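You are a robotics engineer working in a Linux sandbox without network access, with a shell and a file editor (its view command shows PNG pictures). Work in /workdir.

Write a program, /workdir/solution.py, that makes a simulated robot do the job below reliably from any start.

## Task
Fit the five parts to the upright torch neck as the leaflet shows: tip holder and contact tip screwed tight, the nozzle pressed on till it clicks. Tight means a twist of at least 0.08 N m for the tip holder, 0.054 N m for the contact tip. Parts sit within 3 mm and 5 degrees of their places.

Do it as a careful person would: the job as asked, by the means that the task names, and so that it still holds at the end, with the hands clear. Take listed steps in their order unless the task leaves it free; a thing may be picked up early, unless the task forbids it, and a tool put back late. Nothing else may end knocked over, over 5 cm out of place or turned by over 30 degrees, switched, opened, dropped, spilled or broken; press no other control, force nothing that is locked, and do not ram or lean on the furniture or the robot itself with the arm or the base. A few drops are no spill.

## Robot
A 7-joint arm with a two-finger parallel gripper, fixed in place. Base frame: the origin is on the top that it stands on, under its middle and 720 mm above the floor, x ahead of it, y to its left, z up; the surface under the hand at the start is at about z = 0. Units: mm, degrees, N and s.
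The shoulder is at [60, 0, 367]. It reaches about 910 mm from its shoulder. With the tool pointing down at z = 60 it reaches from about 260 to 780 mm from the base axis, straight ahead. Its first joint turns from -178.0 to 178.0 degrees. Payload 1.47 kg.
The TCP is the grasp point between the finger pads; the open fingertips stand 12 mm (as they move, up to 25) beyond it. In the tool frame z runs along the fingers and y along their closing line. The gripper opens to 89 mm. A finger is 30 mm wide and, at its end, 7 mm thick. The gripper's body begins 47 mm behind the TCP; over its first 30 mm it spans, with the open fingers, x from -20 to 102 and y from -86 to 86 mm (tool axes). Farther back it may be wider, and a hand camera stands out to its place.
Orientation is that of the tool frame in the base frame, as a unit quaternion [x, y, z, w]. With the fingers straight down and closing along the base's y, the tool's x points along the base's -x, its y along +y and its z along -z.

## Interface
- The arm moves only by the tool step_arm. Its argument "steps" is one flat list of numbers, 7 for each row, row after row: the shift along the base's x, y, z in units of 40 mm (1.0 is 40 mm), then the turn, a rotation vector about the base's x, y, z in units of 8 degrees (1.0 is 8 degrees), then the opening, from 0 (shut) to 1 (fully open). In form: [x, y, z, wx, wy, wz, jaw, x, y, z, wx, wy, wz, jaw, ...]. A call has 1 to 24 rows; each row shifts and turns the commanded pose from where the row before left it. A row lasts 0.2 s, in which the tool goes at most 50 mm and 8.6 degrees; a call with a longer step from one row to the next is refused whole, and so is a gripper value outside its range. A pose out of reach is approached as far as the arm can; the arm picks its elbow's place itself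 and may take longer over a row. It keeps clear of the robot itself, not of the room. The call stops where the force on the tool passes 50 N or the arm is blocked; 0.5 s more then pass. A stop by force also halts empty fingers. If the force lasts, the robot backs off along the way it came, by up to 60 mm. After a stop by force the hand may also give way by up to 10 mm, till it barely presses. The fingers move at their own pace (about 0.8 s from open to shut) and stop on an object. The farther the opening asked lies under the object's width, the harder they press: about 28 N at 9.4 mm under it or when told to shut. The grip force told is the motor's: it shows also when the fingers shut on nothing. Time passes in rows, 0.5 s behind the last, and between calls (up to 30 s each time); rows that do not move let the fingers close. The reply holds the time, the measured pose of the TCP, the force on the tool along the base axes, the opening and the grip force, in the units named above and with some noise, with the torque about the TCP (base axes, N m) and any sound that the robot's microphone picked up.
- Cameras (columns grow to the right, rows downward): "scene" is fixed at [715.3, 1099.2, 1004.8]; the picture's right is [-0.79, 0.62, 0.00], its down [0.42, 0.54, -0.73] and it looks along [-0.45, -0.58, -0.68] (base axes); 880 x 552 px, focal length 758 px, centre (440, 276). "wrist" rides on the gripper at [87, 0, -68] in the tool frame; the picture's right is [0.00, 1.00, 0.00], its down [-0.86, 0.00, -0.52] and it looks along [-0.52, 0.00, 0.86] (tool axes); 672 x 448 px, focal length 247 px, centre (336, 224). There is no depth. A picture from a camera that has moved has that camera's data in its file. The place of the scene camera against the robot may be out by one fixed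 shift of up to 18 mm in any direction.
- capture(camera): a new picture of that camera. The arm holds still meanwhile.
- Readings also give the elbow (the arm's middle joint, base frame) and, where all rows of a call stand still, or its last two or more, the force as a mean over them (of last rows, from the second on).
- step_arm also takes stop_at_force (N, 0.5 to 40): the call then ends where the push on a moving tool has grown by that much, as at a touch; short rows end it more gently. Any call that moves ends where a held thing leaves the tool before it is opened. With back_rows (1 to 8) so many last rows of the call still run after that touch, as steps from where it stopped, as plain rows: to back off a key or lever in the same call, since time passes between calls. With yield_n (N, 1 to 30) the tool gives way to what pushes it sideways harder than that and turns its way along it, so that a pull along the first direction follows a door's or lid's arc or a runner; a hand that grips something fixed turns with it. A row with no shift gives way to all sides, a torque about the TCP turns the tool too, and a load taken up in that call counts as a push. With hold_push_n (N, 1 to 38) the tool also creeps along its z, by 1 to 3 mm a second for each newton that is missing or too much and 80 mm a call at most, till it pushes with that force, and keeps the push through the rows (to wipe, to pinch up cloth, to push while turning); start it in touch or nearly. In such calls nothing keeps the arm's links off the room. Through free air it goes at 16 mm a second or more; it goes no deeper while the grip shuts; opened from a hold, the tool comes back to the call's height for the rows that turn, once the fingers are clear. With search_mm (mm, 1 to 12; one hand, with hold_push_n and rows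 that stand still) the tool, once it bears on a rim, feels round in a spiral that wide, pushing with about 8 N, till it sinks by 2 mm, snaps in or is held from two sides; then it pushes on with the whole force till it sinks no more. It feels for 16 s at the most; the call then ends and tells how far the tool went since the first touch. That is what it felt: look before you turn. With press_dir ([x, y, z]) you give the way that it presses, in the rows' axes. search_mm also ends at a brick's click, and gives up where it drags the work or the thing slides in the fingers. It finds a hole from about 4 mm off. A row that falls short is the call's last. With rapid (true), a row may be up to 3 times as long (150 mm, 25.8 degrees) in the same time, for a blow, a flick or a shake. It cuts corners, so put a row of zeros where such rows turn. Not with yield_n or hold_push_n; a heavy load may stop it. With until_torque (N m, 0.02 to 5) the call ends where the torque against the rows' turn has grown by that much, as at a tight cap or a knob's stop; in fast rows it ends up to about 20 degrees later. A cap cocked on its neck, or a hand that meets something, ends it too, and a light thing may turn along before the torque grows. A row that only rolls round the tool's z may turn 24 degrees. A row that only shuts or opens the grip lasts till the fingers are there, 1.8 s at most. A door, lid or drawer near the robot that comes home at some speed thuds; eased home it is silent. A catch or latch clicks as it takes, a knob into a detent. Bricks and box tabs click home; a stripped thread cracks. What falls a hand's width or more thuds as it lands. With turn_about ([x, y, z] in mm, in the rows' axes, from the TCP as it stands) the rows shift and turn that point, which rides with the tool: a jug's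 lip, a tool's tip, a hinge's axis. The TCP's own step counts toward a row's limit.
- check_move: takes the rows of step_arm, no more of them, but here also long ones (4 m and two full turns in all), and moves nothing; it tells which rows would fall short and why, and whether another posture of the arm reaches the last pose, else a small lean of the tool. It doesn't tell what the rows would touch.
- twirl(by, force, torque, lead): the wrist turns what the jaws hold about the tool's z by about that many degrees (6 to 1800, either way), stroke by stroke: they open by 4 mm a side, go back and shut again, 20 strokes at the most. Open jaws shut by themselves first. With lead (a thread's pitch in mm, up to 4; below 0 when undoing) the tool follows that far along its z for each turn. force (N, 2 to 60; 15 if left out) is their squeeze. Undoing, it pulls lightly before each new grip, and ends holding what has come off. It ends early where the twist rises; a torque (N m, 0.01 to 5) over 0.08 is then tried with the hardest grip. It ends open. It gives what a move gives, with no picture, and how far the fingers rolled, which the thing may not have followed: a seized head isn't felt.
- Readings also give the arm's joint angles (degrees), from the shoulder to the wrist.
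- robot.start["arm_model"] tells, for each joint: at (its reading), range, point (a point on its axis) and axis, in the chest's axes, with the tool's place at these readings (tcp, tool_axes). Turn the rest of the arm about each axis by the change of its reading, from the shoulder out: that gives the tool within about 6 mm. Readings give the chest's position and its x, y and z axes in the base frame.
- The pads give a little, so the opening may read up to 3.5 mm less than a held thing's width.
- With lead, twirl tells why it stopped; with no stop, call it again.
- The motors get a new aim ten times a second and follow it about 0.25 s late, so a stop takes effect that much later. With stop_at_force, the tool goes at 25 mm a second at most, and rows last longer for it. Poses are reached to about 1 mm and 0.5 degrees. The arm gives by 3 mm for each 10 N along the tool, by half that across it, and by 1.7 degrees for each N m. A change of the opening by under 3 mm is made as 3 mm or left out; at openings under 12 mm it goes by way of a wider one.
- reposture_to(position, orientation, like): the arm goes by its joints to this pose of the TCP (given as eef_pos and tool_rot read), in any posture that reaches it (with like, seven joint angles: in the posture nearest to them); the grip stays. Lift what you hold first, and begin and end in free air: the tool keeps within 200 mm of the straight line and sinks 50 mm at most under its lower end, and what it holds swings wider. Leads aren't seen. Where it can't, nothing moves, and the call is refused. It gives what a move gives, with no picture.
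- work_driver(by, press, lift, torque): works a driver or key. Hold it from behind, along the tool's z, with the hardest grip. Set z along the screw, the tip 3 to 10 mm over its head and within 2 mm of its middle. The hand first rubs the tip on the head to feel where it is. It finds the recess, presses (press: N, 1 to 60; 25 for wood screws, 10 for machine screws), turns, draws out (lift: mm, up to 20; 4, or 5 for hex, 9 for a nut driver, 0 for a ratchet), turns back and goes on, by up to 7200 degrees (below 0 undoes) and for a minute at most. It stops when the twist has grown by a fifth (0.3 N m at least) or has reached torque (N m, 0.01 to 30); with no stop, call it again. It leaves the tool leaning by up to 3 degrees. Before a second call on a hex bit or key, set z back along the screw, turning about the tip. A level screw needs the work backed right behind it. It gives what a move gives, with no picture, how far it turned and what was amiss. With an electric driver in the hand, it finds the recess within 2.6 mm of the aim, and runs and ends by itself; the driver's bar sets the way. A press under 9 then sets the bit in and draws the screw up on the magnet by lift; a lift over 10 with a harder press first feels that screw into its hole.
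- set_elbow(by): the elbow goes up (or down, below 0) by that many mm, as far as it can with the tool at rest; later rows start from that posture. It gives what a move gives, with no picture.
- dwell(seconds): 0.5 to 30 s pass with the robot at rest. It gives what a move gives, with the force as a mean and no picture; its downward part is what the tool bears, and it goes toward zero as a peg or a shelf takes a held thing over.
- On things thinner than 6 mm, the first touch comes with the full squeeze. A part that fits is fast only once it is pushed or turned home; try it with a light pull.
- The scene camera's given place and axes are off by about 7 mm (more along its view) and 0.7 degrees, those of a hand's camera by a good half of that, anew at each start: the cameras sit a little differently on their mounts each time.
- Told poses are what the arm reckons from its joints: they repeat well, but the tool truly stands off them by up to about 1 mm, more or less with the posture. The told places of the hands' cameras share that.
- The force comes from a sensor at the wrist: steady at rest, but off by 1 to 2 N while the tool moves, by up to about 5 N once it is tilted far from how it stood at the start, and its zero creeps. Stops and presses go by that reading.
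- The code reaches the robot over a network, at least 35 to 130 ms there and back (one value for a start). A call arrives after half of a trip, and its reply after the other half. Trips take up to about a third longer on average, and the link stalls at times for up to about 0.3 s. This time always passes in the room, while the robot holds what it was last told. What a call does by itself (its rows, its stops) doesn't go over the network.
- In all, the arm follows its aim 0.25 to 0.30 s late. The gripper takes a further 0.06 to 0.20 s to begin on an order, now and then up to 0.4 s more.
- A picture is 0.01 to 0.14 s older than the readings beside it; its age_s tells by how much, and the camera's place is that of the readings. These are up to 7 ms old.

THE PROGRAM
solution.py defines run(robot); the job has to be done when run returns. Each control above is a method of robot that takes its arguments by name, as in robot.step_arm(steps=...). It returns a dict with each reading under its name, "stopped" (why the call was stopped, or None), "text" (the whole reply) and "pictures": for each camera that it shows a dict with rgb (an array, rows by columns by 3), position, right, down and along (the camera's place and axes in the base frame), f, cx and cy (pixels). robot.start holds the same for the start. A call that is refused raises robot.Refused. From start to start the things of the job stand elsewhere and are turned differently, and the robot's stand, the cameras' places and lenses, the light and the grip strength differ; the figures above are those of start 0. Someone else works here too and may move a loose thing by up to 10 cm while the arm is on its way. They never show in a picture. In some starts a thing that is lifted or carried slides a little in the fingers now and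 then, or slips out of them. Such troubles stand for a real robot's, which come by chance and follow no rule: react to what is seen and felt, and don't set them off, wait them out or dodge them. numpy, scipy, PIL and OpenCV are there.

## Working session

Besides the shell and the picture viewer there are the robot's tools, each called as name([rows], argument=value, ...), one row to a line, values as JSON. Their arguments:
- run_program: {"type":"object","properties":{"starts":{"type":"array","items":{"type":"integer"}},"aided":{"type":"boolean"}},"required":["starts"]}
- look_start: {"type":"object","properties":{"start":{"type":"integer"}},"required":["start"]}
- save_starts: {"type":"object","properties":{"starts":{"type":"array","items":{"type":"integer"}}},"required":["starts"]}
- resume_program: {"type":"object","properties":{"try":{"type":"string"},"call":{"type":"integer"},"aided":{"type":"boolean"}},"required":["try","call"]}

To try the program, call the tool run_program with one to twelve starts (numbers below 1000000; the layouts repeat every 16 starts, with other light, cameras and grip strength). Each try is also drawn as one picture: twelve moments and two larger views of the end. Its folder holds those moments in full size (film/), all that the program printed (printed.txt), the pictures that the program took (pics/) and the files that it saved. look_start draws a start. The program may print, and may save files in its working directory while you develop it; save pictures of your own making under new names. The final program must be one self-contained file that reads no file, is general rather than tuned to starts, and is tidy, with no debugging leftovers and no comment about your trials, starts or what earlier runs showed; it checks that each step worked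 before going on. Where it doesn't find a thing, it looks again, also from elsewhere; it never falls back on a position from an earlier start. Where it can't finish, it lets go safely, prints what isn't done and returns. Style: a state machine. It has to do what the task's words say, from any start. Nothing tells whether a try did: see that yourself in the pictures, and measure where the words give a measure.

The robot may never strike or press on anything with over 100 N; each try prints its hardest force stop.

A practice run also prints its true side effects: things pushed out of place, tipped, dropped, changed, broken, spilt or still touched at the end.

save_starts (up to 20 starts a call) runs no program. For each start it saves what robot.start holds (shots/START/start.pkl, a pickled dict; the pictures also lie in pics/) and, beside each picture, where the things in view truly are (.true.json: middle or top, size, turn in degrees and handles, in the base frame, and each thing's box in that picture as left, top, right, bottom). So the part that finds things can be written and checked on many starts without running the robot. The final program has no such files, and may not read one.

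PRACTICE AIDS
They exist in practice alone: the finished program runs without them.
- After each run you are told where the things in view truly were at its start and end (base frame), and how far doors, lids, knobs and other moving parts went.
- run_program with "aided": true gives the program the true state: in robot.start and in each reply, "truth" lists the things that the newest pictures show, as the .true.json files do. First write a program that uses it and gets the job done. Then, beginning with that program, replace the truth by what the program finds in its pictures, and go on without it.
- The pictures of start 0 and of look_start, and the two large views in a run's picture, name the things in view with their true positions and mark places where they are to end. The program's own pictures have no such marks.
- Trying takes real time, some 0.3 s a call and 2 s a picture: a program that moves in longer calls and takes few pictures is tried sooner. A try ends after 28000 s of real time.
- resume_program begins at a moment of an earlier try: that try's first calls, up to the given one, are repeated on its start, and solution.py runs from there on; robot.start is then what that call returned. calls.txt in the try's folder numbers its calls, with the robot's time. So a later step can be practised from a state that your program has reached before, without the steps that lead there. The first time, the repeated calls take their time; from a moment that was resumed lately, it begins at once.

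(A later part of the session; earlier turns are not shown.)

run_program(starts=[40,41,42,43,44,45,46,47,48,49,50,51], aided=false)

```text
start 40: the program ran to its end; ended at 864 s after 439 calls; force stops 0; side effects: none; picture: runs/046_start40/film.png
truly, at the start (base frame, mm): insulating ring middle [115.0, 392.0, 6.0], turned 114.0 degrees; gas diffuser middle [278.0, 354.0, 10.0], turned -128.0 degrees; tip holder middle [211.0, 317.0, 8.0], turned -161.0 degrees; contact tip middle [162.0, 475.0, 6.0], turned 140.0 degrees; gas nozzle middle [240.0, 730.0, 14.0], turned -139.0 degrees
truly, at the end (base frame, mm): insulating ring middle [252.0, 465.0, 91.0], turned 160.0 degrees; contact tip middle [252.0, 465.0, 149.0], turned -52.0 degrees; gas nozzle middle [252.0, 465.0, 133.0], turned -54.0 degrees; leaflet middle [-70.0, 542.0, 133.0], turned 103.0 degrees
tip holder: it is no longer where it was
All five parts are fitted.

start 41: the program ran to its end; ended at 999 s after 536 calls; force stops 0; side effects: none; picture: runs/046_start41/film.png
truly, at the start (base frame, mm): insulating ring middle [375.0, 226.0, 6.0], turned -82.0 degrees; gas diffuser middle [204.0, 331.0, 10.0], turned 113.0 degrees; tip holder middle [314.0, 332.0, 8.0], turned -76.0 degrees; contact tip middle [433.0, 587.0, 6.0], turned -93.0 degrees; gas nozzle middle [332.0, 472.0, 14.0], turned -57.0 degrees; leaflet middle [44.0, 372.0, 133.0], turned 111.0 degrees
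truly, at the end (base frame, mm): insulating ring middle [252.0, 415.0, 91.0], turned -53.0 degrees; contact tip middle [252.0, 415.0, 149.0], turned -60.0 degrees; gas nozzle middle [252.0, 415.0, 134.0], turned -55.0 degrees; leaflet middle [44.0, 372.0, 133.0], turned 111.0 degrees
tip holder: it slipped out of the fingers
tip holder: not found
All five parts are fitted.

start 42: the program ran to its end; ended at 1171 s after 642 calls; force stops 0; side effects: none; picture: runs/046_start42/film.png
truly, at the start (base frame, mm): insulating ring middle [320.0, 103.0, 6.0], turned 60.0 degrees; gas diffuser middle [323.0, 268.0, 10.0], turned 30.0 degrees; tip holder middle [443.0, 288.0, 8.0], turned -149.0 degrees; contact tip middle [539.0, 108.0, 6.0], turned 56.0 degrees; gas nozzle middle [733.0, 169.0, 14.0], turned -19.0 degrees
truly, at the end (base frame, mm): insulating ring middle [485.0, 202.0, 91.0], turned -14.0 degrees; contact tip middle [485.0, 202.0, 149.0], turned -15.0 degrees; gas nozzle middle [485.0, 202.0, 133.0], turned 160.0 degrees; leaflet middle [518.0, -106.0, 133.0], turned -176.0 degrees
insulating ring: the fingers shut to 0.0 mm, which is not its width
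contact tip: it slipped out of the fingers
contact tip: it slipped out of the fingers
contact tip: it slipped out of the fingers
gas nozzle: it has shifted in the fingers
gas nozzle: it slipped out of the fingers
All five parts are fitted.

start 43: the program ran to its end; ended at 864 s after 432 calls; force stops 0; side effects: none; picture: runs/046_start43/film.png
truly, at the start (base frame, mm): insulating ring middle [222.0, 392.0, 6.0], turned -142.0 degrees; gas diffuser middle [431.0, 263.0, 10.0], turned -161.0 degrees; tip holder middle [469.0, 423.0, 8.0], turned -47.0 degrees; contact tip middle [396.0, 216.0, 6.0], turned -167.0 degrees; gas nozzle middle [415.0, 335.0, 14.0], turned -136.0 degrees
truly, at the end (base frame, mm): insulating ring middle [341.0, 344.0, 91.0], turned -159.0 degrees; contact tip middle [341.0, 344.0, 149.0], turned 171.0 degrees; gas nozzle middle [342.0, 344.0, 133.0], turned 158.0 degrees; leaflet middle [448.0, 51.0, 133.0], turned -143.0 degrees
All five parts are fitted.

start 44: the program ran to its end; ended at 1338 s after 747 calls; force stops 0; side effects: none; picture: runs/046_start44/film.png
truly, at the start (base frame, mm): insulating ring middle [481.0, -312.0, 6.0], turned -145.0 degrees; gas diffuser middle [702.0, -216.0, 10.0], turned -109.0 degrees; tip holder middle [377.0, 61.0, 8.0], turned 91.0 degrees; contact tip middle [379.0, -141.0, 6.0], turned 160.0 degrees; gas nozzle middle [382.0, -255.0, 14.0], turned 129.0 degrees; leaflet middle [219.0, -391.0, 133.0], turned 130.0 degrees
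truly, at the end (base frame, mm): insulating ring middle [485.0, -200.0, 91.0], turned -101.0 degrees; contact tip middle [486.0, -200.0, 149.0], turned 73.0 degrees; gas nozzle middle [486.0, -200.0, 133.0], turned 109.0 degrees; leaflet middle [219.0, -391.0, 133.0], turned 130.0 degrees
tip holder: it slipped out of the fingers
tip holder: it slipped out of the fingers
contact tip: it slipped out of the fingers
contact tip: it slipped out of the fingers
contact tip: it slipped out of the fingers
gas nozzle: it slipped out of the fingers
gas nozzle: it slipped out of the fingers
gas nozzle: it slipped out of the fingers
All five parts are fitted.

start 45: the program ran to its end; ended at 837 s after 450 calls; force stops 0; side effects: none; picture: runs/046_start45/film.png
truly, at the start (base frame, mm): insulating ring middle [520.0, -296.0, 6.0], turned -125.0 degrees; gas diffuser middle [592.0, -340.0, 10.0], turned -79.0 degrees; tip holder middle [339.0, -348.0, 8.0], turned 30.0 degrees; contact tip middle [383.0, -129.0, 6.0], turned 109.0 degrees; gas nozzle middle [658.0, -232.0, 14.0], turned 12.0 degrees
truly, at the end (base frame, mm): insulating ring middle [485.0, -198.0, 91.0], turned -117.0 degrees; contact tip middle [485.0, -198.0, 149.0], turned -121.0 degrees; gas nozzle middle [485.0, -198.0, 133.0], turned 95.0 degrees; leaflet middle [564.0, -519.0, 133.0], turned -178.0 degrees
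contact tip: the fingers shut to 0.0 mm, which is not its width
All five parts are fitted.

start 46: the program ran to its end; ended at 936 s after 472 calls; force stops 0; side effects: none; picture: runs/046_start46/film.png
truly, at the start (base frame, mm): insulating ring middle [442.0, 135.0, 6.0], turned -155.0 degrees; gas diffuser middle [267.0, 91.0, 10.0], turned -57.0 degrees; tip holder middle [509.0, 407.0, 8.0], turned -26.0 degrees; contact tip middle [623.0, 98.0, 6.0], turned -17.0 degrees; gas nozzle middle [429.0, 322.0, 14.0], turned 26.0 degrees
truly, at the end (base frame, mm): insulating ring middle [437.0, 222.0, 91.0], turned -47.0 degrees; contact tip middle [436.0, 221.0, 149.0], turned -30.0 degrees; gas nozzle middle [437.0, 222.0, 134.0], turned -95.0 degrees; leaflet middle [244.0, 495.0, 133.0], turned 45.0 degrees
tip holder: the fingers shut to 0.0 mm, which is not its width
contact tip: it slipped out of the fingers
All five parts are fitted.

start 47: the program ran to its end; ended at 906 s after 471 calls; force stops 0; side effects: none; picture: runs/046_start47/film.png
truly, at the start (base frame, mm): insulating ring middle [487.0, 132.0, 6.0], turned -110.0 degrees; gas diffuser middle [589.0, 217.0, 10.0], turned 89.0 degrees; tip holder middle [352.0, 401.0, 8.0], turned 35.0 degrees; contact tip middle [422.0, 163.0, 6.0], turned 112.0 degrees; gas nozzle middle [537.0, 217.0, 14.0], turned -86.0 degrees
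truly, at the end (base frame, mm): insulating ring middle [435.0, 252.0, 91.0], turned -152.0 degrees; contact tip middle [435.0, 252.0, 149.0], turned -17.0 degrees; gas nozzle middle [435.0, 252.0, 133.0], turned 150.0 degrees; leaflet middle [386.0, -58.0, 133.0], turned -164.0 degrees
insulating ring: it is no longer where it was
contact tip: it slipped out of the fingers
All five parts are fitted.

start 48: the program ran to its end; ended at 942 s after 499 calls; force stops 0; side effects: none; picture: runs/046_start48/film.png
truly, at the start (base frame, mm): insulating ring middle [119.0, 285.0, 6.0], turned 78.0 degrees; gas diffuser middle [245.0, 523.0, 10.0], turned -129.0 degrees; tip holder middle [49.0, 442.0, 8.0], turned 113.0 degrees; contact tip middle [25.0, 532.0, 6.0], turned 116.0 degrees; gas nozzle middle [72.0, 557.0, 14.0], turned -28.0 degrees
truly, at the end (base frame, mm): insulating ring middle [152.0, 415.0, 91.0], turned 107.0 degrees; contact tip middle [152.0, 415.0, 149.0], turned -35.0 degrees; gas nozzle middle [152.0, 415.0, 133.0], turned -64.0 degrees; leaflet middle [-219.0, 374.0, 133.0], turned 80.0 degrees
tip holder: the fingers shut to 0.0 mm, which is not its width
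tip holder: it slipped out of the fingers
All five parts are fitted.

start 49: the program ran to its end; ended at 1343 s after 786 calls; force stops 0; side effects: none; picture: runs/046_start49/film.png
truly, at the start (base frame, mm): insulating ring middle [280.0, 227.0, 6.0], turned 76.0 degrees; gas diffuser middle [568.0, 196.0, 10.0], turned -104.0 degrees; tip holder middle [224.0, 77.0, 8.0], turned 23.0 degrees; contact tip middle [312.0, 100.0, 6.0], turned 56.0 degrees; gas nozzle middle [633.0, 248.0, 14.0], turned -33.0 degrees; leaflet middle [211.0, 416.0, 133.0], turned 45.0 degrees
truly, at the end (base frame, mm): insulating ring middle [437.0, 151.0, 91.0], turned 52.0 degrees; contact tip middle [436.0, 151.0, 149.0], turned -83.0 degrees; gas nozzle middle [436.0, 151.0, 133.0], turned -124.0 degrees; leaflet middle [211.0, 416.0, 133.0], turned 45.0 degrees
insulating ring: the wrist camera's pictures do not line up
insulating ring: the wrist camera's pictures do not line up
insulating ring: the wrist camera's pictures do not line up
insulating ring: the wrist camera's pictures do not line up
insulating ring: the wrist camera's pictures do not line up
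insulating ring: the wrist camera's pictures do not line up
insulating ring: the wrist camera's pictures do not line up
insulating ring: the wrist camera's pictures do not line up
insulating ring: the wrist camera's pictures do not line up
insulating ring: the wrist camera's pictures do not line up
insulating ring: the wrist camera's pictures do not line up
insulating ring: the wrist camera's pictures do not line up
gas diffuser: the fingers shut to 0.0 mm, which is not its width
All five parts are fitted.

start 50: the program ran to its end; ended at 789 s after 400 calls; force stops 0; side effects: none; picture: runs/046_start50/film.png
truly, at the start (base frame, mm): insulating ring middle [324.0, 426.0, 6.0], turned 178.0 degrees; gas diffuser middle [560.0, 482.0, 10.0], turned 160.0 degrees; tip holder middle [423.0, 108.0, 8.0], turned 13.0 degrees; contact tip middle [225.0, 354.0, 6.0], turned -88.0 degrees; gas nozzle middle [663.0, 266.0, 14.0], turned -44.0 degrees
truly, at the end (base frame, mm): insulating ring middle [435.0, 252.0, 91.0], turned 154.0 degrees; contact tip middle [435.0, 252.0, 149.0], turned -86.0 degrees; gas nozzle middle [435.0, 252.0, 133.0], turned 154.0 degrees; leaflet middle [504.0, -54.0, 133.0], turned -176.0 degrees
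All five parts are fitted.

start 51: the program ran to its end; ended at 800 s after 404 calls; force stops 0; side effects: none; picture: runs/046_start51/film.png
truly, at the start (base frame, mm): insulating ring middle [649.0, 402.0, 6.0], turned -54.0 degrees; gas diffuser middle [382.0, 276.0, 10.0], turned 26.0 degrees; tip holder middle [438.0, 20.0, 8.0], turned 71.0 degrees; contact tip middle [367.0, 136.0, 6.0], turned -20.0 degrees; gas nozzle middle [639.0, 159.0, 14.0], turned 162.0 degrees
truly, at the end (base frame, mm): insulating ring middle [483.0, 203.0, 91.0], turned -62.0 degrees; contact tip middle [483.0, 203.0, 149.0], turned 152.0 degrees; gas nozzle middle [483.0, 203.0, 134.0], turned 148.0 degrees; leaflet middle [680.0, -42.0, 133.0], turned -139.0 degrees
All five parts are fitted.
```

```bash
cd /workdir && cat dev/src/2_vision.py
```

```text
# ---------------------------------------------------------------- pictures

def blur(image, sigma):
    return cv2.GaussianBlur(image, (0, 0), sigma)


def ramp(values, zero, one):
    return np.clip((values - zero) / (one - zero), 0, 1)


def sample(image, pixels):
    """The image at these (column, row) places; 0 outside it."""
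    flat = np.clip(pixels, -1e4, 1e4).astype(np.float32).reshape(-1, 2)
    grid = np.resize(flat, (len(flat) // 512 + 1, 512, 2))
    values = cv2.remap(image, grid, None, cv2.INTER_LINEAR).reshape((-1,) + image.shape[2:])
    return values[:len(flat)].reshape(pixels.shape[:-1] + image.shape[2:])


def fill_hull(image, pixels, value=1):
    hull = cv2.convexHull(np.round(np.clip(pixels, -2e4, 2e4) * 16).astype(np.int32))
    cv2.fillConvexPoly(image, hull, value, shift=4)


def grow(mask, reach):
    kernel = cv2.getStructuringElement(cv2.MORPH_ELLIPSE, (2 * reach + 1,) * 2)
    return cv2.dilate(mask.astype(np.uint8), kernel) > 0


class View:
    """A picture with its camera. Colours are judged against the bench's green."""

    def __init__(self, picture):
        self.rgb = picture["rgb"].astype(np.float32)
        self.focal = picture["f"]
        self.middle = np.array([picture["cx"], picture["cy"]]) - 0.5
        self.told_place = np.array(picture["position"], float)
        self.told_axes = Rotation.from_matrix(np.c_[picture["right"], picture["down"], picture["along"]]).as_matrix()
        self.place, self.axes = self.told_place, self.told_axes
        self.seen = np.ones(self.rgb.shape[:2], np.float32)

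        log = np.log(blur(self.rgb, 0.7) + 4)
        red, blue = log[..., 0] - log[..., 1], log[..., 2] - log[..., 1]
        green = (red < -0.12) & (blue < -0.08) & (self.rgb[..., 1] > 40)
        if green.mean() < 0.02:
            green[:], self.seen[:] = True, 0
        red, blue = red - np.median(red[green]), blue - np.median(blue[green])
        light = log[..., 1] - np.median(log[..., 1][green])
        copper = ramp(red + 0.45 * blue, 0.26, 0.34)
        grey = ramp(red, 0.42, 0.36) * ramp(blue, -0.09, -0.03) * ramp(blue - red, 0.05, 0.0)
        self.colours = {
            "bench": ramp(abs(blur(red, 1)), 0.11, 0.07) * ramp(abs(blur(blue, 1)), 0.10, 0.06),
            "plate": ramp(blue - red, -0.02, 0.03) * ramp(blue, 0.07, 0.12) * ramp(light, 0.4, 0.2),
            "white": grey * ramp(red, 0.09, 0.15) * ramp(light, -0.4, -0.1),
            "grey": np.maximum(grey * ramp(red, 0.05, 0.11), ramp(light, -1.1, -1.4)),
            "pink": ramp(red, 0.31, 0.39) * ramp(blue, 0.0, 0.06),
            "brass": ramp(blue, -0.14, -0.26) * ramp(red, 0.05, 0.15) * (1 - copper),
            "copper": ramp(red, 0.25, 0.4) * ramp(blue, 0.05, -0.01) * copper,
        }

    def correct(self, mount, offset):
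        """Applies the camera's error on its mount (shift and turn) and its offset in the base frame."""
        self.place = self.told_place - offset + self.told_axes @ mount[:3]
        self.axes = self.told_axes @ turn(mount[3:])

    def project(self, points):
        local = (points - self.place) @ self.axes
        return self.middle + self.focal * local[..., :2] / np.maximum(local[..., 2:], 0.01)

    def lift(self, pixels, z=0.0):
        flat = (np.asarray(pixels, float) - self.middle) / self.focal
        rays = np.concatenate([flat, np.ones(flat.shape[:-1] + (1,))], -1) @ self.axes.T
        return self.place + rays * (z - self.place[2]) / rays[..., 2:]

    def scale(self, point):
        """Pixels per mm at this point."""
        return self.focal / max((point - self.place) @ self.axes[:, 2], 1)

    def hide(self, solids):
        """Marks the pixels that show these convex clouds of points as telling nothing."""
        mask = np.zeros(self.seen.shape, np.uint8)
        for points in solids:
            ahead = points[(points - self.place) @ self.axes[:, 2] > 5]
            if len(ahead):
                fill_hull(mask, self.project(ahead))
        self.seen[grow(mask, 2)] = 0

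    def hide_expanses(self):
        """Likewise for the floor, the wall and other grey things that are far larger than a part."""
        grey = (self.colours["grey"] > 0.5).view(np.uint8)
        self.seen[grow(cv2.morphologyEx(grey, cv2.MORPH_OPEN, np.ones((41, 41), np.uint8)), 2)] = 0

    def shows(self, colour, points):
        """How much each point is seen in this colour, and how much it is seen at all."""
        pixels = self.project(points)
        seen = sample(self.seen, pixels)
        return sample(self.colours[colour], pixels) * seen, seen

    def share(self, colour, points):
        hits, seen = self.shows(colour, points)
        return hits.sum() / max(seen.sum(), 0.3 * seen.size)


def calibrate(views, centre, offset):
    """The wrist camera's error on its mount: with it, the bench's grain lines up in all views."""
    ticks = np.arange(-280.0, 280.0)
    grid = np.stack(np.meshgrid(ticks + centre[0], ticks + centre[1], [0.0]), -1)[:, :, 0]
    mount, half = np.zeros(6), 24

    def grain(view):
        pixels = view.project(grid)
        bench = ~grow(view.colours["bench"] * view.seen < 0.3, 2)
        valid = (~grow(sample(bench.astype(np.float32), pixels) < 0.99, 3)).astype(np.float32)
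        shade = sample(np.log(view.rgb.mean(2) + 4), pixels) * valid
        fine, coarse = (blur(shade, sigma) / (blur(valid, sigma) + 1e-6) for sigma in (1.2, 5))
        return np.clip((fine - coarse) * valid, -0.05, 0.05), valid

    def vertex(before, top, after):
        return 0.5 * (before - after) / (before + after - 2 * top - 1e-9)

    def match(first, second, reach):
        overlap = cv2.blur(first[1] * second[1], (2 * half + 1,) * 2)
        wide = half + reach
        for y, x in itertools.product(range(wide, len(ticks) - wide, 32), repeat=2):
            if overlap[y, x] > 0.85:
                fit = cv2.matchTemplate(second[0][y - wide:y + wide + 1, x - wide:x + wide + 1],
                                        first[0][y - half:y + half + 1, x - half:x + half + 1], cv2.TM_CCOEFF_NORMED)
                _, top, _, (i, j) = cv2.minMaxLoc(fit)
                if top > 0.35 and 0 < min(i, j) and max(i, j) < 2 * reach:
                    shift = [i - reach + vertex(*fit[j, i - 1:i + 2]), j - reach + vertex(*fit[j - 1:j + 2, i]), 0]
                    yield grid[y, x], grid[y, x] + shift

    def gaps(trial, pairs):
        for view in views:
            view.correct(trial, offset)
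        misses = [(a.lift(in_a) - b.lift(in_b))[:, :2].ravel() for a, in_a, b, in_b in pairs]
        return np.concatenate(misses + [trial / [30, 30, 30, 3, 3, 3]])

    for reach in (24, 5, 3):
        gaps(mount, [])
        grains, pairs = [grain(view) for view in views], []
        for i, j in itertools.combinations(range(len(views)), 2):
            twins = np.array(list(match(grains[i], grains[j], reach)))
            if len(twins):
                pairs.append((views[i], views[i].project(twins[:, 0]), views[j], views[j].project(twins[:, 1])))
        for loss, scale in (("soft_l1", 1.0), ("cauchy", 0.5)):
            mount = least_squares(gaps, mount, loss=loss, f_scale=scale, args=(pairs,)).x
    misses = abs(gaps(mount, pairs))
    if len(misses) < 100 or np.median(misses) > 0.6:
        raise Setback("the wrist camera's pictures do not line up")
    return mount


# ---------------------------------------------------------------- finding round things

def templates(view, part, pose):
    """Masks, centred on the part's middle, of where its colour is to be seen and of a band around it."""
    anchor = view.project(pose.centre)
    solids = [view.project(points) - anchor for points in part.solids(pose, 20)]
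    band = 2 + max(3, round(3.5 * view.scale(pose.centre)))
    half = np.ceil(abs(np.concatenate(solids)).max(0)).astype(int) + band + 1
    inside, lower, upper = np.zeros((3, 2 * half[1] + 1, 2 * half[0] + 1), np.uint8)
    for pixels in solids:
        fill_hull(inside, pixels * (1 - 0.4 / np.linalg.norm(pixels, axis=1, keepdims=True)) + half)
    around = grow(inside, band) & ~grow(inside, 2)
    if part.mirrors and not pose.lying:
        top = part.length * pose.upright
        fill_hull(upper, view.project(part.circle(pose, top, part.bore + 1.5, 20)) - anchor + half)
        return upper > 0, around
    if part.bore:
        for mask, height in ((lower, 0), (upper, part.length)):
            fill_hull(mask, view.project(part.circle(pose, height, part.bore, 20)) - anchor + half)
    return inside > lower * upper, around


def likeness(view, part, pose, places):
    """How much the picture looks like the part, moved to each of the places, and how much of it would be seen."""
    if not 0.1 < view.scale(pose.centre) < 6 or abs(view.project(pose.centre) / view.middle - 1).max() > 1:
        return np.zeros((2, len(places)))
    solid, around = templates(view, part, pose)
    half, pixels = np.array(solid.shape[::-1]) // 2, view.project(places)
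    corner = np.floor(pixels.min(0))
    shift = np.c_[np.eye(2), half - corner]
    size = (np.ceil(pixels.max(0)) - corner + 2 * half + 2).astype(int).tolist()
    seen = cv2.warpAffine(view.seen, shift, size)
    colour = cv2.warpAffine(view.colours[part.colour], shift, size) * seen
    within, beside, visible = (sample(cv2.matchTemplate(image, mask / np.float32(max(mask.sum(), 1)), cv2.TM_CCORR),
                                      pixels - corner)
                               for image, mask in ((colour, solid), (colour, around), (seen, solid | around)))
    within, beside = np.clip([within, beside] / np.maximum(visible, 0.01), 0, 1)
    return np.array([np.sqrt(within) * (1 - beside), ramp(visible, 0.4, 0.9)])


def match(views, part, poses, reach):
    """Slides the part up to `reach` from each pose; gives the score and pose that suit all views best."""
    ticks = np.linspace(-reach, reach, 2 * min(round(reach / 0.7), 20) + 1)
    shifts = np.stack(np.meshgrid(ticks, ticks, [0.0]), -1).reshape(-1, 3)
    best = (0.0, poses[0])
    for pose in poses:
        fits, weights = np.stack([likeness(view, part, pose, pose.centre + shifts) for view in views], 1)
        scores = ((fits * weights).sum(0) / np.maximum(weights.sum(0), min(len(views), 2) * 0.8)) ** 2
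        if scores.max() > best[0]:
            best = (float(scores.max()), Pose(pose.centre + shifts[scores.argmax()], pose.axis))
    return best


def match_raised(views, part, pose):
    """Likewise for a part that rests on another thing, and so is nearer to the last camera than it seemed."""
    sight = unit(views[-1].place - pose.centre)
    axes = [unit(pose.axis + lean * sight) for lean in ((-0.6, -0.3, 0, 0.3, 0.6) if pose.lying else (0,))]
    poses = [Pose(pose.centre + up / sight[2] * sight, axis) for up in range(6, 22, 3) for axis in axes]
    return match(views, part, poses, 4)


def contour(view, part, pose):
    """Points of the part that lie on its outline in the picture, with the outward directions there."""
    solids = part.solids(pose)
    shapes = [view.project(points).astype(np.float32) for points in solids]
    hulls = [cv2.convexHull(shape, returnPoints=False)[:, 0] for shape in shapes]
    points, normals = [], []
    for k, hull in enumerate(hulls):
        loop = np.r_[hull, hull[0]]
        steps = np.diff(shapes[k][loop], axis=0)
        path = np.r_[0, np.cumsum(np.linalg.norm(steps, axis=1))]
        stops = np.arange(0.5, path[-1], max(1.5, path[-1] / 120))
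        found = np.stack([np.interp(stops, path, column) for column in solids[k][loop].T], 1)
        outward = unit(steps[np.searchsorted(path, stops) - 1][:, ::-1] * [1, -1])
        keep = np.ones(len(found), bool)
        for other in set(range(len(hulls))) - {k}:
            keep &= [cv2.pointPolygonTest(shapes[other][hulls[other]], tuple(pixel), True) < -1
                     for pixel in view.project(found).tolist()]
        points.append(found[keep])
        normals.append(outward[keep])
    return np.concatenate(points), np.concatenate(normals)


def edge_offsets(view, pixels, normals):
    """How far outward of each pixel the colour changes, whatever the shading; NaN where it doesn't."""
    steps = np.arange(-4, 4.01, 0.25)
    lines = pixels[:, None] + steps[:, None] * normals[:, None]
    sideways = (normals[:, ::-1] * [1, -1])[:, None]
    colours = sum(sample(view.rgb, lines + k * sideways) for k in (-1, 0, 1)) / 3
    colours = np.concatenate([colours, np.full(lines.shape[:2] + (1,), 8.0)], 2)
    inner, outer = unit(colours[:, :5].mean(1)), colours[:, -5:].mean(1)
    change = outer - inner * (outer * inner).sum(1, keepdims=True)
    contrast = (change ** 2).sum(1)
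    mix = np.clip((colours * change[:, None]).sum(2) / (contrast[:, None] + 1e-6), -0.3, 1.3)[:, 4:-4]
    k = np.minimum(np.cumsum(mix - 0.5, 1).argmin(1), mix.shape[1] - 2)
    before, after = mix[np.arange(len(k)), k], mix[np.arange(len(k)), k + 1]
    offsets = steps[4 + k] + 0.25 * np.clip((0.5 - before) / np.maximum(after - before, 1e-6), 0, 1)
    return np.where((contrast > 6) & (abs(offsets) < 2.8), offsets, np.nan)


def refine(views, part, pose, freedoms):
    """Fits the part's outline to the pictures' edges; gives the pose and the misfit (0 to 1).

    Each freedom is a shift and a turn (six numbers), about as large as the pose may be out that way.
    """
    freedoms = np.array(freedoms, float)
    moved = np.zeros(len(freedoms))
    for tolerance in (1.0, 0.7, 0.5, 0.35, 0.3, 0.3):
        rates, misses = [], []
        for view in views:
            points, normals = contour(view, part, pose)
            pixels, scale = view.project(points), view.scale(pose.centre)
            seen = sample(view.seen, pixels + 3 * normals) > 0.99
            motion = freedoms[:, None, :3] + np.cross(np.radians(freedoms[:, None, 3:]), points - pose.centre)
            rate = ((view.project(points + 0.01 * motion) - pixels) * normals).sum(2).T * 100
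            rates.append(rate[seen] / scale)
            misses.append(edge_offsets(view, pixels, normals)[seen] / scale)
        rates, misses = np.concatenate(rates), np.nan_to_num(np.concatenate(misses), nan=1e3)
        weights = 1 / (1 + (misses / tolerance) ** 2) ** 2
        step = np.linalg.solve(rates.T * weights @ rates + np.eye(len(moved)), rates.T @ (weights * misses) - moved)
        moved += step
        pose = Pose(pose.centre + step @ freedoms[:, :3], turn(step @ freedoms[:, 3:]) @ pose.axis)
    return pose, (float(np.minimum(abs(misses), 1).mean()) if len(misses) > 7 else 1.0)


def band_contrast(view, pose):
    """Above 0 where the lying tip holder's dark band is at the pose's lower end."""
    def yellow(heights):
        shades = []
        for height in heights:
            points = HOLDER.circle(pose, height, HOLDER.radius)
            outward = unit(points - points.mean(0))
            facing = (unit(view.place - points) * outward).sum(1)
            colour = np.log(sample(view.rgb, view.project(points[facing > 0.6 * facing.max()])) + 4)
            shades.append(np.mean(colour[:, 0] - colour[:, 2]) if len(colour) else 0.0)
        return min(shades)

    heights = np.arange(2, 4.1, 0.5)
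    return yellow(HOLDER.length - heights) - yellow(heights)


def mouth_radius(view, pose):
    """Radius of the dark hole in the top of the standing tip holder; the lower end has the wider one."""
    radii, upright = np.arange(2, 7.6, 0.5), Pose(pose.centre, UP)
    rings = np.array([HOLDER.circle(upright, HOLDER.length, radius) for radius in radii])
    light = np.maximum.accumulate(sample(view.rgb, view.project(rings))[..., :2].mean((1, 2)))
    return np.interp((light[0] + light[-1]) / 2, light, radii)


def measure_slide(view, part, pose, slides):
    """The pose of a held, upright part that may have slid by about one of these heights; None if none fits."""
    freedoms = [[0, 0, 3, 0, 0, 0], [*(0.3 * view.axes[:, 0]), 0, 0, 0]]
    fits = [refine([view], part, Pose(pose.centre + slide * UP, pose.axis), freedoms) for slide in slides]
    fitted, misfit = min(fits, key=lambda fit: fit[1])
    return Pose(at_height(pose.centre, fitted.centre[2]), pose.axis) if misfit < 0.6 else None


def spot_neck(view):
    """The likeliest place of the neck in a picture (brass over a dark plate on green), with a score."""
    brass = grow(view.colours["brass"] * view.seen > 0.5, 1)
    _, _, stats, middles = cv2.connectedComponentsWithStats(brass.view(np.uint8))
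    ways = np.array([level(heading) for heading in range(0, 360, 10)])
    best = (0.0, None)
    for pixel in middles[1:][stats[1:, 4] > 25]:
        place = at_height(view.lift(pixel, 104), 0)
        if 200 < np.linalg.norm((place - SHOULDER)[:2]) < 850 and (place - view.place) @ view.axes[:, 2] > 0:
            plate = view.share("plate", np.r_[place + 30 * ways, place + 42 * ways] + PLATE_TOP * UP)
            score = plate * view.share("bench", np.r_[place + 85 * ways, place + 100 * ways])
            best = max(best, (score, place), key=lambda entry: entry[0])
    return best


def climb(score, start, steps):
    """Pattern search for the best of a few parameters, with steps that halve."""
    best, steps = np.array(start, float), np.array(steps, float)
    moves = np.array(list(itertools.product((0, -1, 1), repeat=len(best))))
    for _ in range(4):
        for _ in range(6):
            choice = int(np.argmax(score(best + moves * steps)))
            best = best + moves[choice] * steps
            if choice == 0:
                break
        steps /= 2
    return best


def placed(points, placings):
    """The points as they lie for each row of (x, y, heading)."""
    placings = np.atleast_2d(placings)
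    turns = turn(np.outer(placings[:, 2], UP))
    return points @ turns.transpose(0, 2, 1) + (placings * [1, 1, 0])[:, None]


def fit_plate(views, neck):
    """(x, y, heading) of the stand's plate."""
    def outline(margin):
        x, y = PLATE[1] + margin, PLATE[3] + margin
        points = box_points((-x, x, -y, y, PLATE_TOP, PLATE_TOP), 4)
        return points[(abs(points[:, 0]) == x) | (abs(points[:, 1]) == y)]

    inside, outside = np.r_[outline(-4), outline(-1)], np.r_[outline(4), outline(1)]

    def score(placings):
        return sum(view.shows("bench", placed(outside, placings))[0].mean(1)
                   - view.shows("bench", placed(inside, placings))[0].mean(1) for view in views)

    trials = np.array([[neck[0], neck[1], heading] for heading in range(0, 180, 3)])
    return climb(score, trials[score(trials).argmax()], (2, 2, 2))


def fit_leaflet(views, neck):
    """(x, y, heading that it faces) of the leaflet, or None where it isn't seen."""
    sideways, upward = np.meshgrid(np.arange(-246, 247, 12.0), np.arange(-0.13, 1.0, 0.04))
    sideways, upward = sideways.ravel(), upward.ravel()
    face = np.c_[LEAFLET_FOOT + upward * (LEAFLET_RIDGE - LEAFLET_FOOT), sideways,
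                 np.maximum(upward, 0) * LEAFLET_HEIGHT]
    face[:, 0] -= np.minimum(upward, 0) * 150
    on_sheet = (abs(sideways) < LEAFLET_HALF_WIDTH) & (upward > 0)
    rim = (abs(sideways) > LEAFLET_HALF_WIDTH - 40) | (upward < 0.13)
    face, on_sheet = face[rim], on_sheet[rim]

    def score(placings):
        points = placed(face, placings)
        return sum((view.shows("white", points)[0] - view.shows("bench", points)[0]) @ np.where(on_sheet, 1, -1)
                   for view in views) / len(face)

    trials = np.array([[*(neck + far * level(way))[:2], way + 180 + skew] for way in range(0, 360, 8)
                       for far in range(240, 520, 35) for skew in range(-45, 46, 15)])
    scores = np.concatenate([score(batch) for batch in np.array_split(trials, 10)])
    fits = np.array([climb(score, trial, (20, 20, 6)) for trial in trials[np.argsort(-scores)[:4]]])
    scores = score(fits)
    return fits[scores.argmax()] if scores.max() > 0.35 else None
```

```bash
cd /workdir && grep -v "picture\|repo t\|choose" runs/046_start49/debug.txt | head -70 | cut -c1-200; grep -n "calibrate\|END" runs/046_start49/debug.txt | cut -c1-200; ls runs/046_start49/pics | head -30
```

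```text
== find_torch insulating ring held None truth None
== measure_room insulating ring held None truth None
   [2] step t1.7 [366.8,137.9,405.0] F[0.0,-0.1,0.0] M0.0 w60.0 q[64,-33,-30,130,-16,80,-139]    
   [4] step t4.3 [388.3,173.3,334.9] F[0.0,-0.2,0.2] M0.0 w60.0 q[28,-19,0,135,0,64,-128]    
   [7] step t7.9 [467.7,203.6,335.0] F[-0.2,0.1,0.2] M0.0 w60.0 q[20,-3,7,119,0,64,-40]    
   [10] step t11.4 [498.5,124.9,334.8] F[0.2,0.3,0.1] M0.01 w60.0 q[12,-3,4,119,0,64,39]    
   [13] step t15.0 [419.5,93.9,335.3] F[-0.1,-0.1,0.2] M0.02 w60.0 q[15,-19,-1,135,0,64,128]    
   fit_leaflet [213.84 410.81 315.  ] 0.8s
   fit_plate [433.59 148.53  44.75] 0.0s
   [16] step t18.3 [433.8,149.8,164.9] F[-0.1,0.2,0.1] M0.01 w60.0 q[18,4,4,142,0,33,135]    
   [19] step t22.0 [433.5,149.6,165.0] F[-0.2,0.0,0.3] M0.0 w60.0 q[13,4,8,142,-1,33,45]    
   [22] step t25.8 [433.6,149.8,164.6] F[0.1,0.0,0.3] M-0.01 w60.0 q[20,4,1,142,0,34,-45]    
   [25] step t29.5 [434.0,149.3,165.1] F[0.2,0.1,0.1] M-0.01 w60.0 q[15,4,6,142,-1,33,-135]    
== recover insulating ring held None truth None
   [27] step t35.0 [434.0,149.3,165.1] F[0.0,0.0,0.3] M-0.01 w60.0 q[15,4,6,142,-1,33,-135]    
== find_torch insulating ring held None truth None
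== measure_room insulating ring held None truth None
   [30] step t37.5 [384.8,153.4,335.1] F[-0.1,0.0,0.0] M-0.01 w60.0 q[26,-22,0,137,0,65,-151]    
   [33] step t41.3 [447.8,209.0,335.0] F[0.1,-0.1,0.2] M-0.01 w60.0 q[24,-6,5,122,0,64,-58]    
   [36] step t44.8 [504.1,145.6,334.8] F[0.1,0.0,0.2] M0.0 w60.0 q[16,-1,2,116,0,64,21]    
   [39] step t48.3 [440.5,89.3,334.8] F[0.3,-0.1,0.5] M-0.01 w60.0 q[12,-15,1,131,0,64,107]    
   fit_leaflet [217.56 409.48 314.75] 0.7s
   fit_plate [436.17 149.45  45.25] 0.0s
   [42] step t51.5 [435.9,150.2,164.7] F[0.1,0.0,0.5] M0.01 w60.0 q[15,5,6,142,0,33,115]    
   [45] step t55.2 [435.7,150.1,164.4] F[0.2,-0.2,0.3] M0.0 w60.0 q[21,5,0,142,0,33,25]    
   [48] step t58.9 [435.9,150.2,165.0] F[0.2,0.0,0.2] M0.0 w60.0 q[16,5,6,142,-1,34,-64]    
   [51] step t62.6 [435.7,150.3,164.8] F[0.2,0.0,0.2] M0.0 w60.0 q[11,5,11,142,-2,33,-154]    
== recover insulating ring held None truth None
   [53] step t67.9 [435.6,150.3,164.8] F[0.1,0.0,0.3] M0.0 w60.0 q[11,5,11,142,-2,33,-154]    
== find_torch insulating ring held None truth None
== measure_room insulating ring held None truth None
   [56] step t70.9 [401.0,191.0,334.6] F[0.2,-0.2,0.2] M0.0 w60.0 q[29,-16,0,132,0,64,-107]    
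   [59] step t74.5 [485.9,193.2,335.1] F[0.3,0.0,0.3] M-0.01 w60.0 q[20,-1,4,116,0,64,-22]    
   [62] step t78.0 [487.2,108.1,334.9] F[0.0,-0.2,0.3] M0.0 w60.0 q[13,-6,1,122,0,64,58]    
   [65] step t81.7 [403.1,106.4,335.0] F[0.5,-0.2,0.4] M-0.01 w60.0 q[14,-22,3,137,1,65,150]    
   fit_leaflet [218.11 408.65 315.  ] 0.7s
   fit_plate [435.11 149.12  45.25] 0.0s
   [68] step t85.0 [436.0,150.1,165.1] F[0.2,-0.1,0.4] M0.01 w60.0 q[15,5,7,142,-1,34,156]    
   [71] step t88.7 [435.6,150.2,164.8] F[0.3,0.1,0.1] M-0.01 w60.0 q[21,5,1,142,0,34,65]    
   [74] step t92.4 [435.5,149.5,165.4] F[0.3,-0.1,0.0] M-0.01 w60.0 q[16,4,6,142,-1,34,-24]    
   [77] step t96.1 [435.6,149.8,165.2] F[0.2,-0.1,0.1] M-0.02 w60.0 q[22,4,0,142,0,33,-115]    
== recover insulating ring held None truth None
   [79] step t101.9 [435.6,149.9,165.2] F[0.1,-0.1,0.1] M-0.02 w60.0 q[22,4,0,142,0,33,-115]    
== find_torch insulating ring held None truth None
== measure_room insulating ring held None truth None
   [82] step t104.4 [392.4,172.6,334.7] F[0.2,0.1,0.1] M0.0 w60.0 q[28,-19,0,134,0,64,-128]    
   [85] step t108.1 [471.5,203.3,335.1] F[0.3,0.0,0.3] M-0.01 w60.0 q[19,-2,7,118,0,64,-40]    
   [88] step t111.6 [501.6,124.1,334.7] F[0.2,0.1,0.2] M-0.02 w60.0 q[12,-2,3,118,0,64,39]    
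   [91] step t115.2 [422.2,94.2,335.0] F[0.4,0.0,0.2] M0.0 w60.0 q[12,-19,2,135,1,64,128]    
   fit_leaflet [215.71 411.07 314.25] 0.8s
   fit_plate [434.96 149.29  44.75] 0.0s
   [94] step t118.6 [435.9,149.8,165.3] F[0.2,-0.1,0.3] M-0.02 w60.0 q[15,4,7,142,-1,33,136]    
   [97] step t122.3 [436.1,149.7,164.8] F[0.1,0.0,0.3] M-0.01 w60.0 q[21,5,0,142,0,34,45]    
   [100] step t126.0 [436.0,150.2,164.5] F[-0.1,-0.1,0.0] M-0.01 w60.0 q[16,5,6,142,-1,34,-44]    
   [103] step t129.7 [436.0,150.1,164.4] F[0.1,0.1,-0.1] M-0.01 w60.0 q[21,5,1,142,0,34,-135]    
== recover insulating ring held None truth None
   [105] step t135.3 [436.0,150.1,164.4] F[0.0,0.0,0.1] M-0.02 w60.0 q[21,5,1,142,0,34,-135]    
== find_torch insulating ring held None truth None
== measure_room insulating ring held None truth None
   [108] step t137.8 [384.5,153.3,334.9] F[0.0,0.1,0.1] M-0.01 w60.0 q[26,-22,0,137,0,65,-151]    
   [111] step t141.6 [448.1,209.4,335.1] F[0.1,0.2,0.1] M-0.01 w60.0 q[23,-6,5,122,1,64,-59]    
   [114] step t145.1 [503.9,145.3,335.5] F[-0.1,0.2,0.0] M0.0 w60.0 q[16,-1,2,116,0,64,22]    
   [117] step t148.7 [440.2,89.9,334.8] F[0.1,0.0,0.2] M0.0 w60.0 q[12,-16,1,132,0,64,106]    
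   fit_leaflet [217.26 409.36 314.75] 0.8s
   fit_plate [435.86 149.33  44.5 ] 0.0s
   [120] step t152.0 [435.2,150.5,165.1] F[0.0,0.0,0.2] M-0.01 w60.0 q[15,4,7,142,-1,33,116]    
   [123] step t155.7 [435.6,149.8,164.8] F[-0.1,0.1,0.2] M-0.01 w60.0 q[20,4,2,142,0,34,25]    
   [126] step t159.4 [435.8,150.2,165.0] F[0.1,0.0,0.3] M0.0 w60.0 q[14,4,7,142,0,33,-65]    
   [129] step t163.1 [435.7,150.0,164.7] F[0.0,0.1,0.3] M0.0 w60.0 q[20,5,1,142,0,34,-155]    
== recover insulating ring held None truth None
519:   calibrate [ 1.99  2.59 -7.67  0.   -0.15 -0.13] 3.8s
1234:  END [435.17 151.29   0.  ] [ 1.99  2.59 -7.67  0.   -0.15 -0.13] [-1.82 -0.11 -0.  ] cpu 104 left []
000_scene.json
000_scene.png
000_wrist.json
000_wrist.png
001_scene.json
001_scene.png
005_wrist.json
005_wrist.png
009_wrist.json
009_wrist.png
012_wrist.json
012_wrist.png
016_wrist.json
016_wrist.png
019_wrist.json
019_wrist.png
023_wrist.json
023_wrist.png
026_wrist.json
026_wrist.png
030_wrist.json
030_wrist.png
033_scene.json
033_scene.png
036_wrist.json
036_wrist.png
040_wrist.json
040_wrist.png
043_wrist.json
043_wrist.png
```

```bash
cd /workdir && python - <<'E'
from PIL import Image
import glob
fs=sorted(glob.glob('runs/046_start49/pics/*_wrist.png'))[1:9]
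W=Image.new('RGB',(672*2,448*2))
for k,f in enumerate([fs[0],fs[2],fs[4],fs[6]]): W.paste(Image.open(f),(672*(k%2),448*(k//2)))
W.save('dev/v.png')
E
cat dev/lg.py
```

```text
import sys,pickle,glob,os;sys.path.insert(0,'/workdir/dev')
from core import *
np.set_printoptions(precision=1,suppress=True,linewidth=200)
class Run:
    def __init__(s,name):
        s.dir=glob.glob(f'/workdir/runs/{name}')[0];s.log=pickle.load(open(s.dir+'/log.pkl','rb'))
        files=[f for f in sorted(glob.glob(s.dir+'/pics/*.png'),key=lambda f:int(os.path.basename(f).split('_')[0])) if not os.path.basename(f).startswith('000')]
        caps=[k for k,e in enumerate(s.log) if e[0]=='capture'];s.files=dict(zip(caps,files));s.caps=caps
        import re
        t=open(s.dir+'/debug.txt').read();m=re.search(r'END \[(.*?)\] \[(.*?)\] \[(.*?)\]',t)
        s.neck,s.mount,s.offset=(np.array(x.split(),float) for x in m.groups())
        g=lambda n:(lambda m:np.array(m[-1].split(),float) if m else None)(re.findall(n+r' \[(.*?)\]',t))
        s.plate,s.leaflet=g('fit_plate'),g('fit_leaflet')
    def state(s,k):
        while not isinstance(s.log[k][2],dict) or 'eef_pos' not in s.log[k][2]:k-=1
        r=s.log[k][2];return np.array(r['eef_pos']),Rotation.from_quat(r['tool_rot']).as_matrix(),r
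    def truth(s,k,name):
        while k>=0:
            r=s.log[k][2]
            if isinstance(r,dict):
                t=r.get('truth') or [];t=t.get('things',[]) if isinstance(t,dict) else t
                for x in t:
                    if name in x['name']:return x
            k-=1
    def picture(s,k):
        (c,p),=s.log[k][2]['pictures'].items();return dict(p,rgb=cv2.imread(s.files[k])[...,::-1].copy())
    def view(s,k,hide=True):
        v=View(s.picture(k));v.correct(s.mount,s.offset);p,R,r=s.state(k)
        if hide:v.hide([p+box_points(b,100)@R.T for b in finger_boxes(r['grip_width'])+[PALM]])
        return v
    def states(s):
        import re
        out=[]
        for line in open(s.dir+'/debug.txt'):
            m=re.match(r'== (\w+) (.*?) held',line)
            if m: out.append([m.group(1),m.group(2),[]])
            m=re.match(r'   \[(\d+)\] picture',line)
            if m: out[-1][2].append(int(m.group(1)))
        return out
    def room(s):
        r=Room();r.neck=s.neck;r.furnish(s.plate,s.leaflet);return r
    def show(s,name,a,b):
        for k in range(a,b+1):
            n,args,r=s.log[k]
            if n=='capture':print(k,'pic');continue
            if not isinstance(r,dict):continue
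            p,R,_=s.state(k);t=s.truth(k,name)
            print(k,n[:4],p,'z',R[:,2].round(2).tolist(),'w',r['grip_width'],r['grip_force'],'| T',t['centre'],t['yaw'],t['tilt'],'inhand',(np.array(t['centre'])-p)@R,(r['stopped'] or '')[:40])
if __name__=='__main__': Run(sys.argv[1]).show(sys.argv[2],int(sys.argv[3]),int(sys.argv[4]))
```

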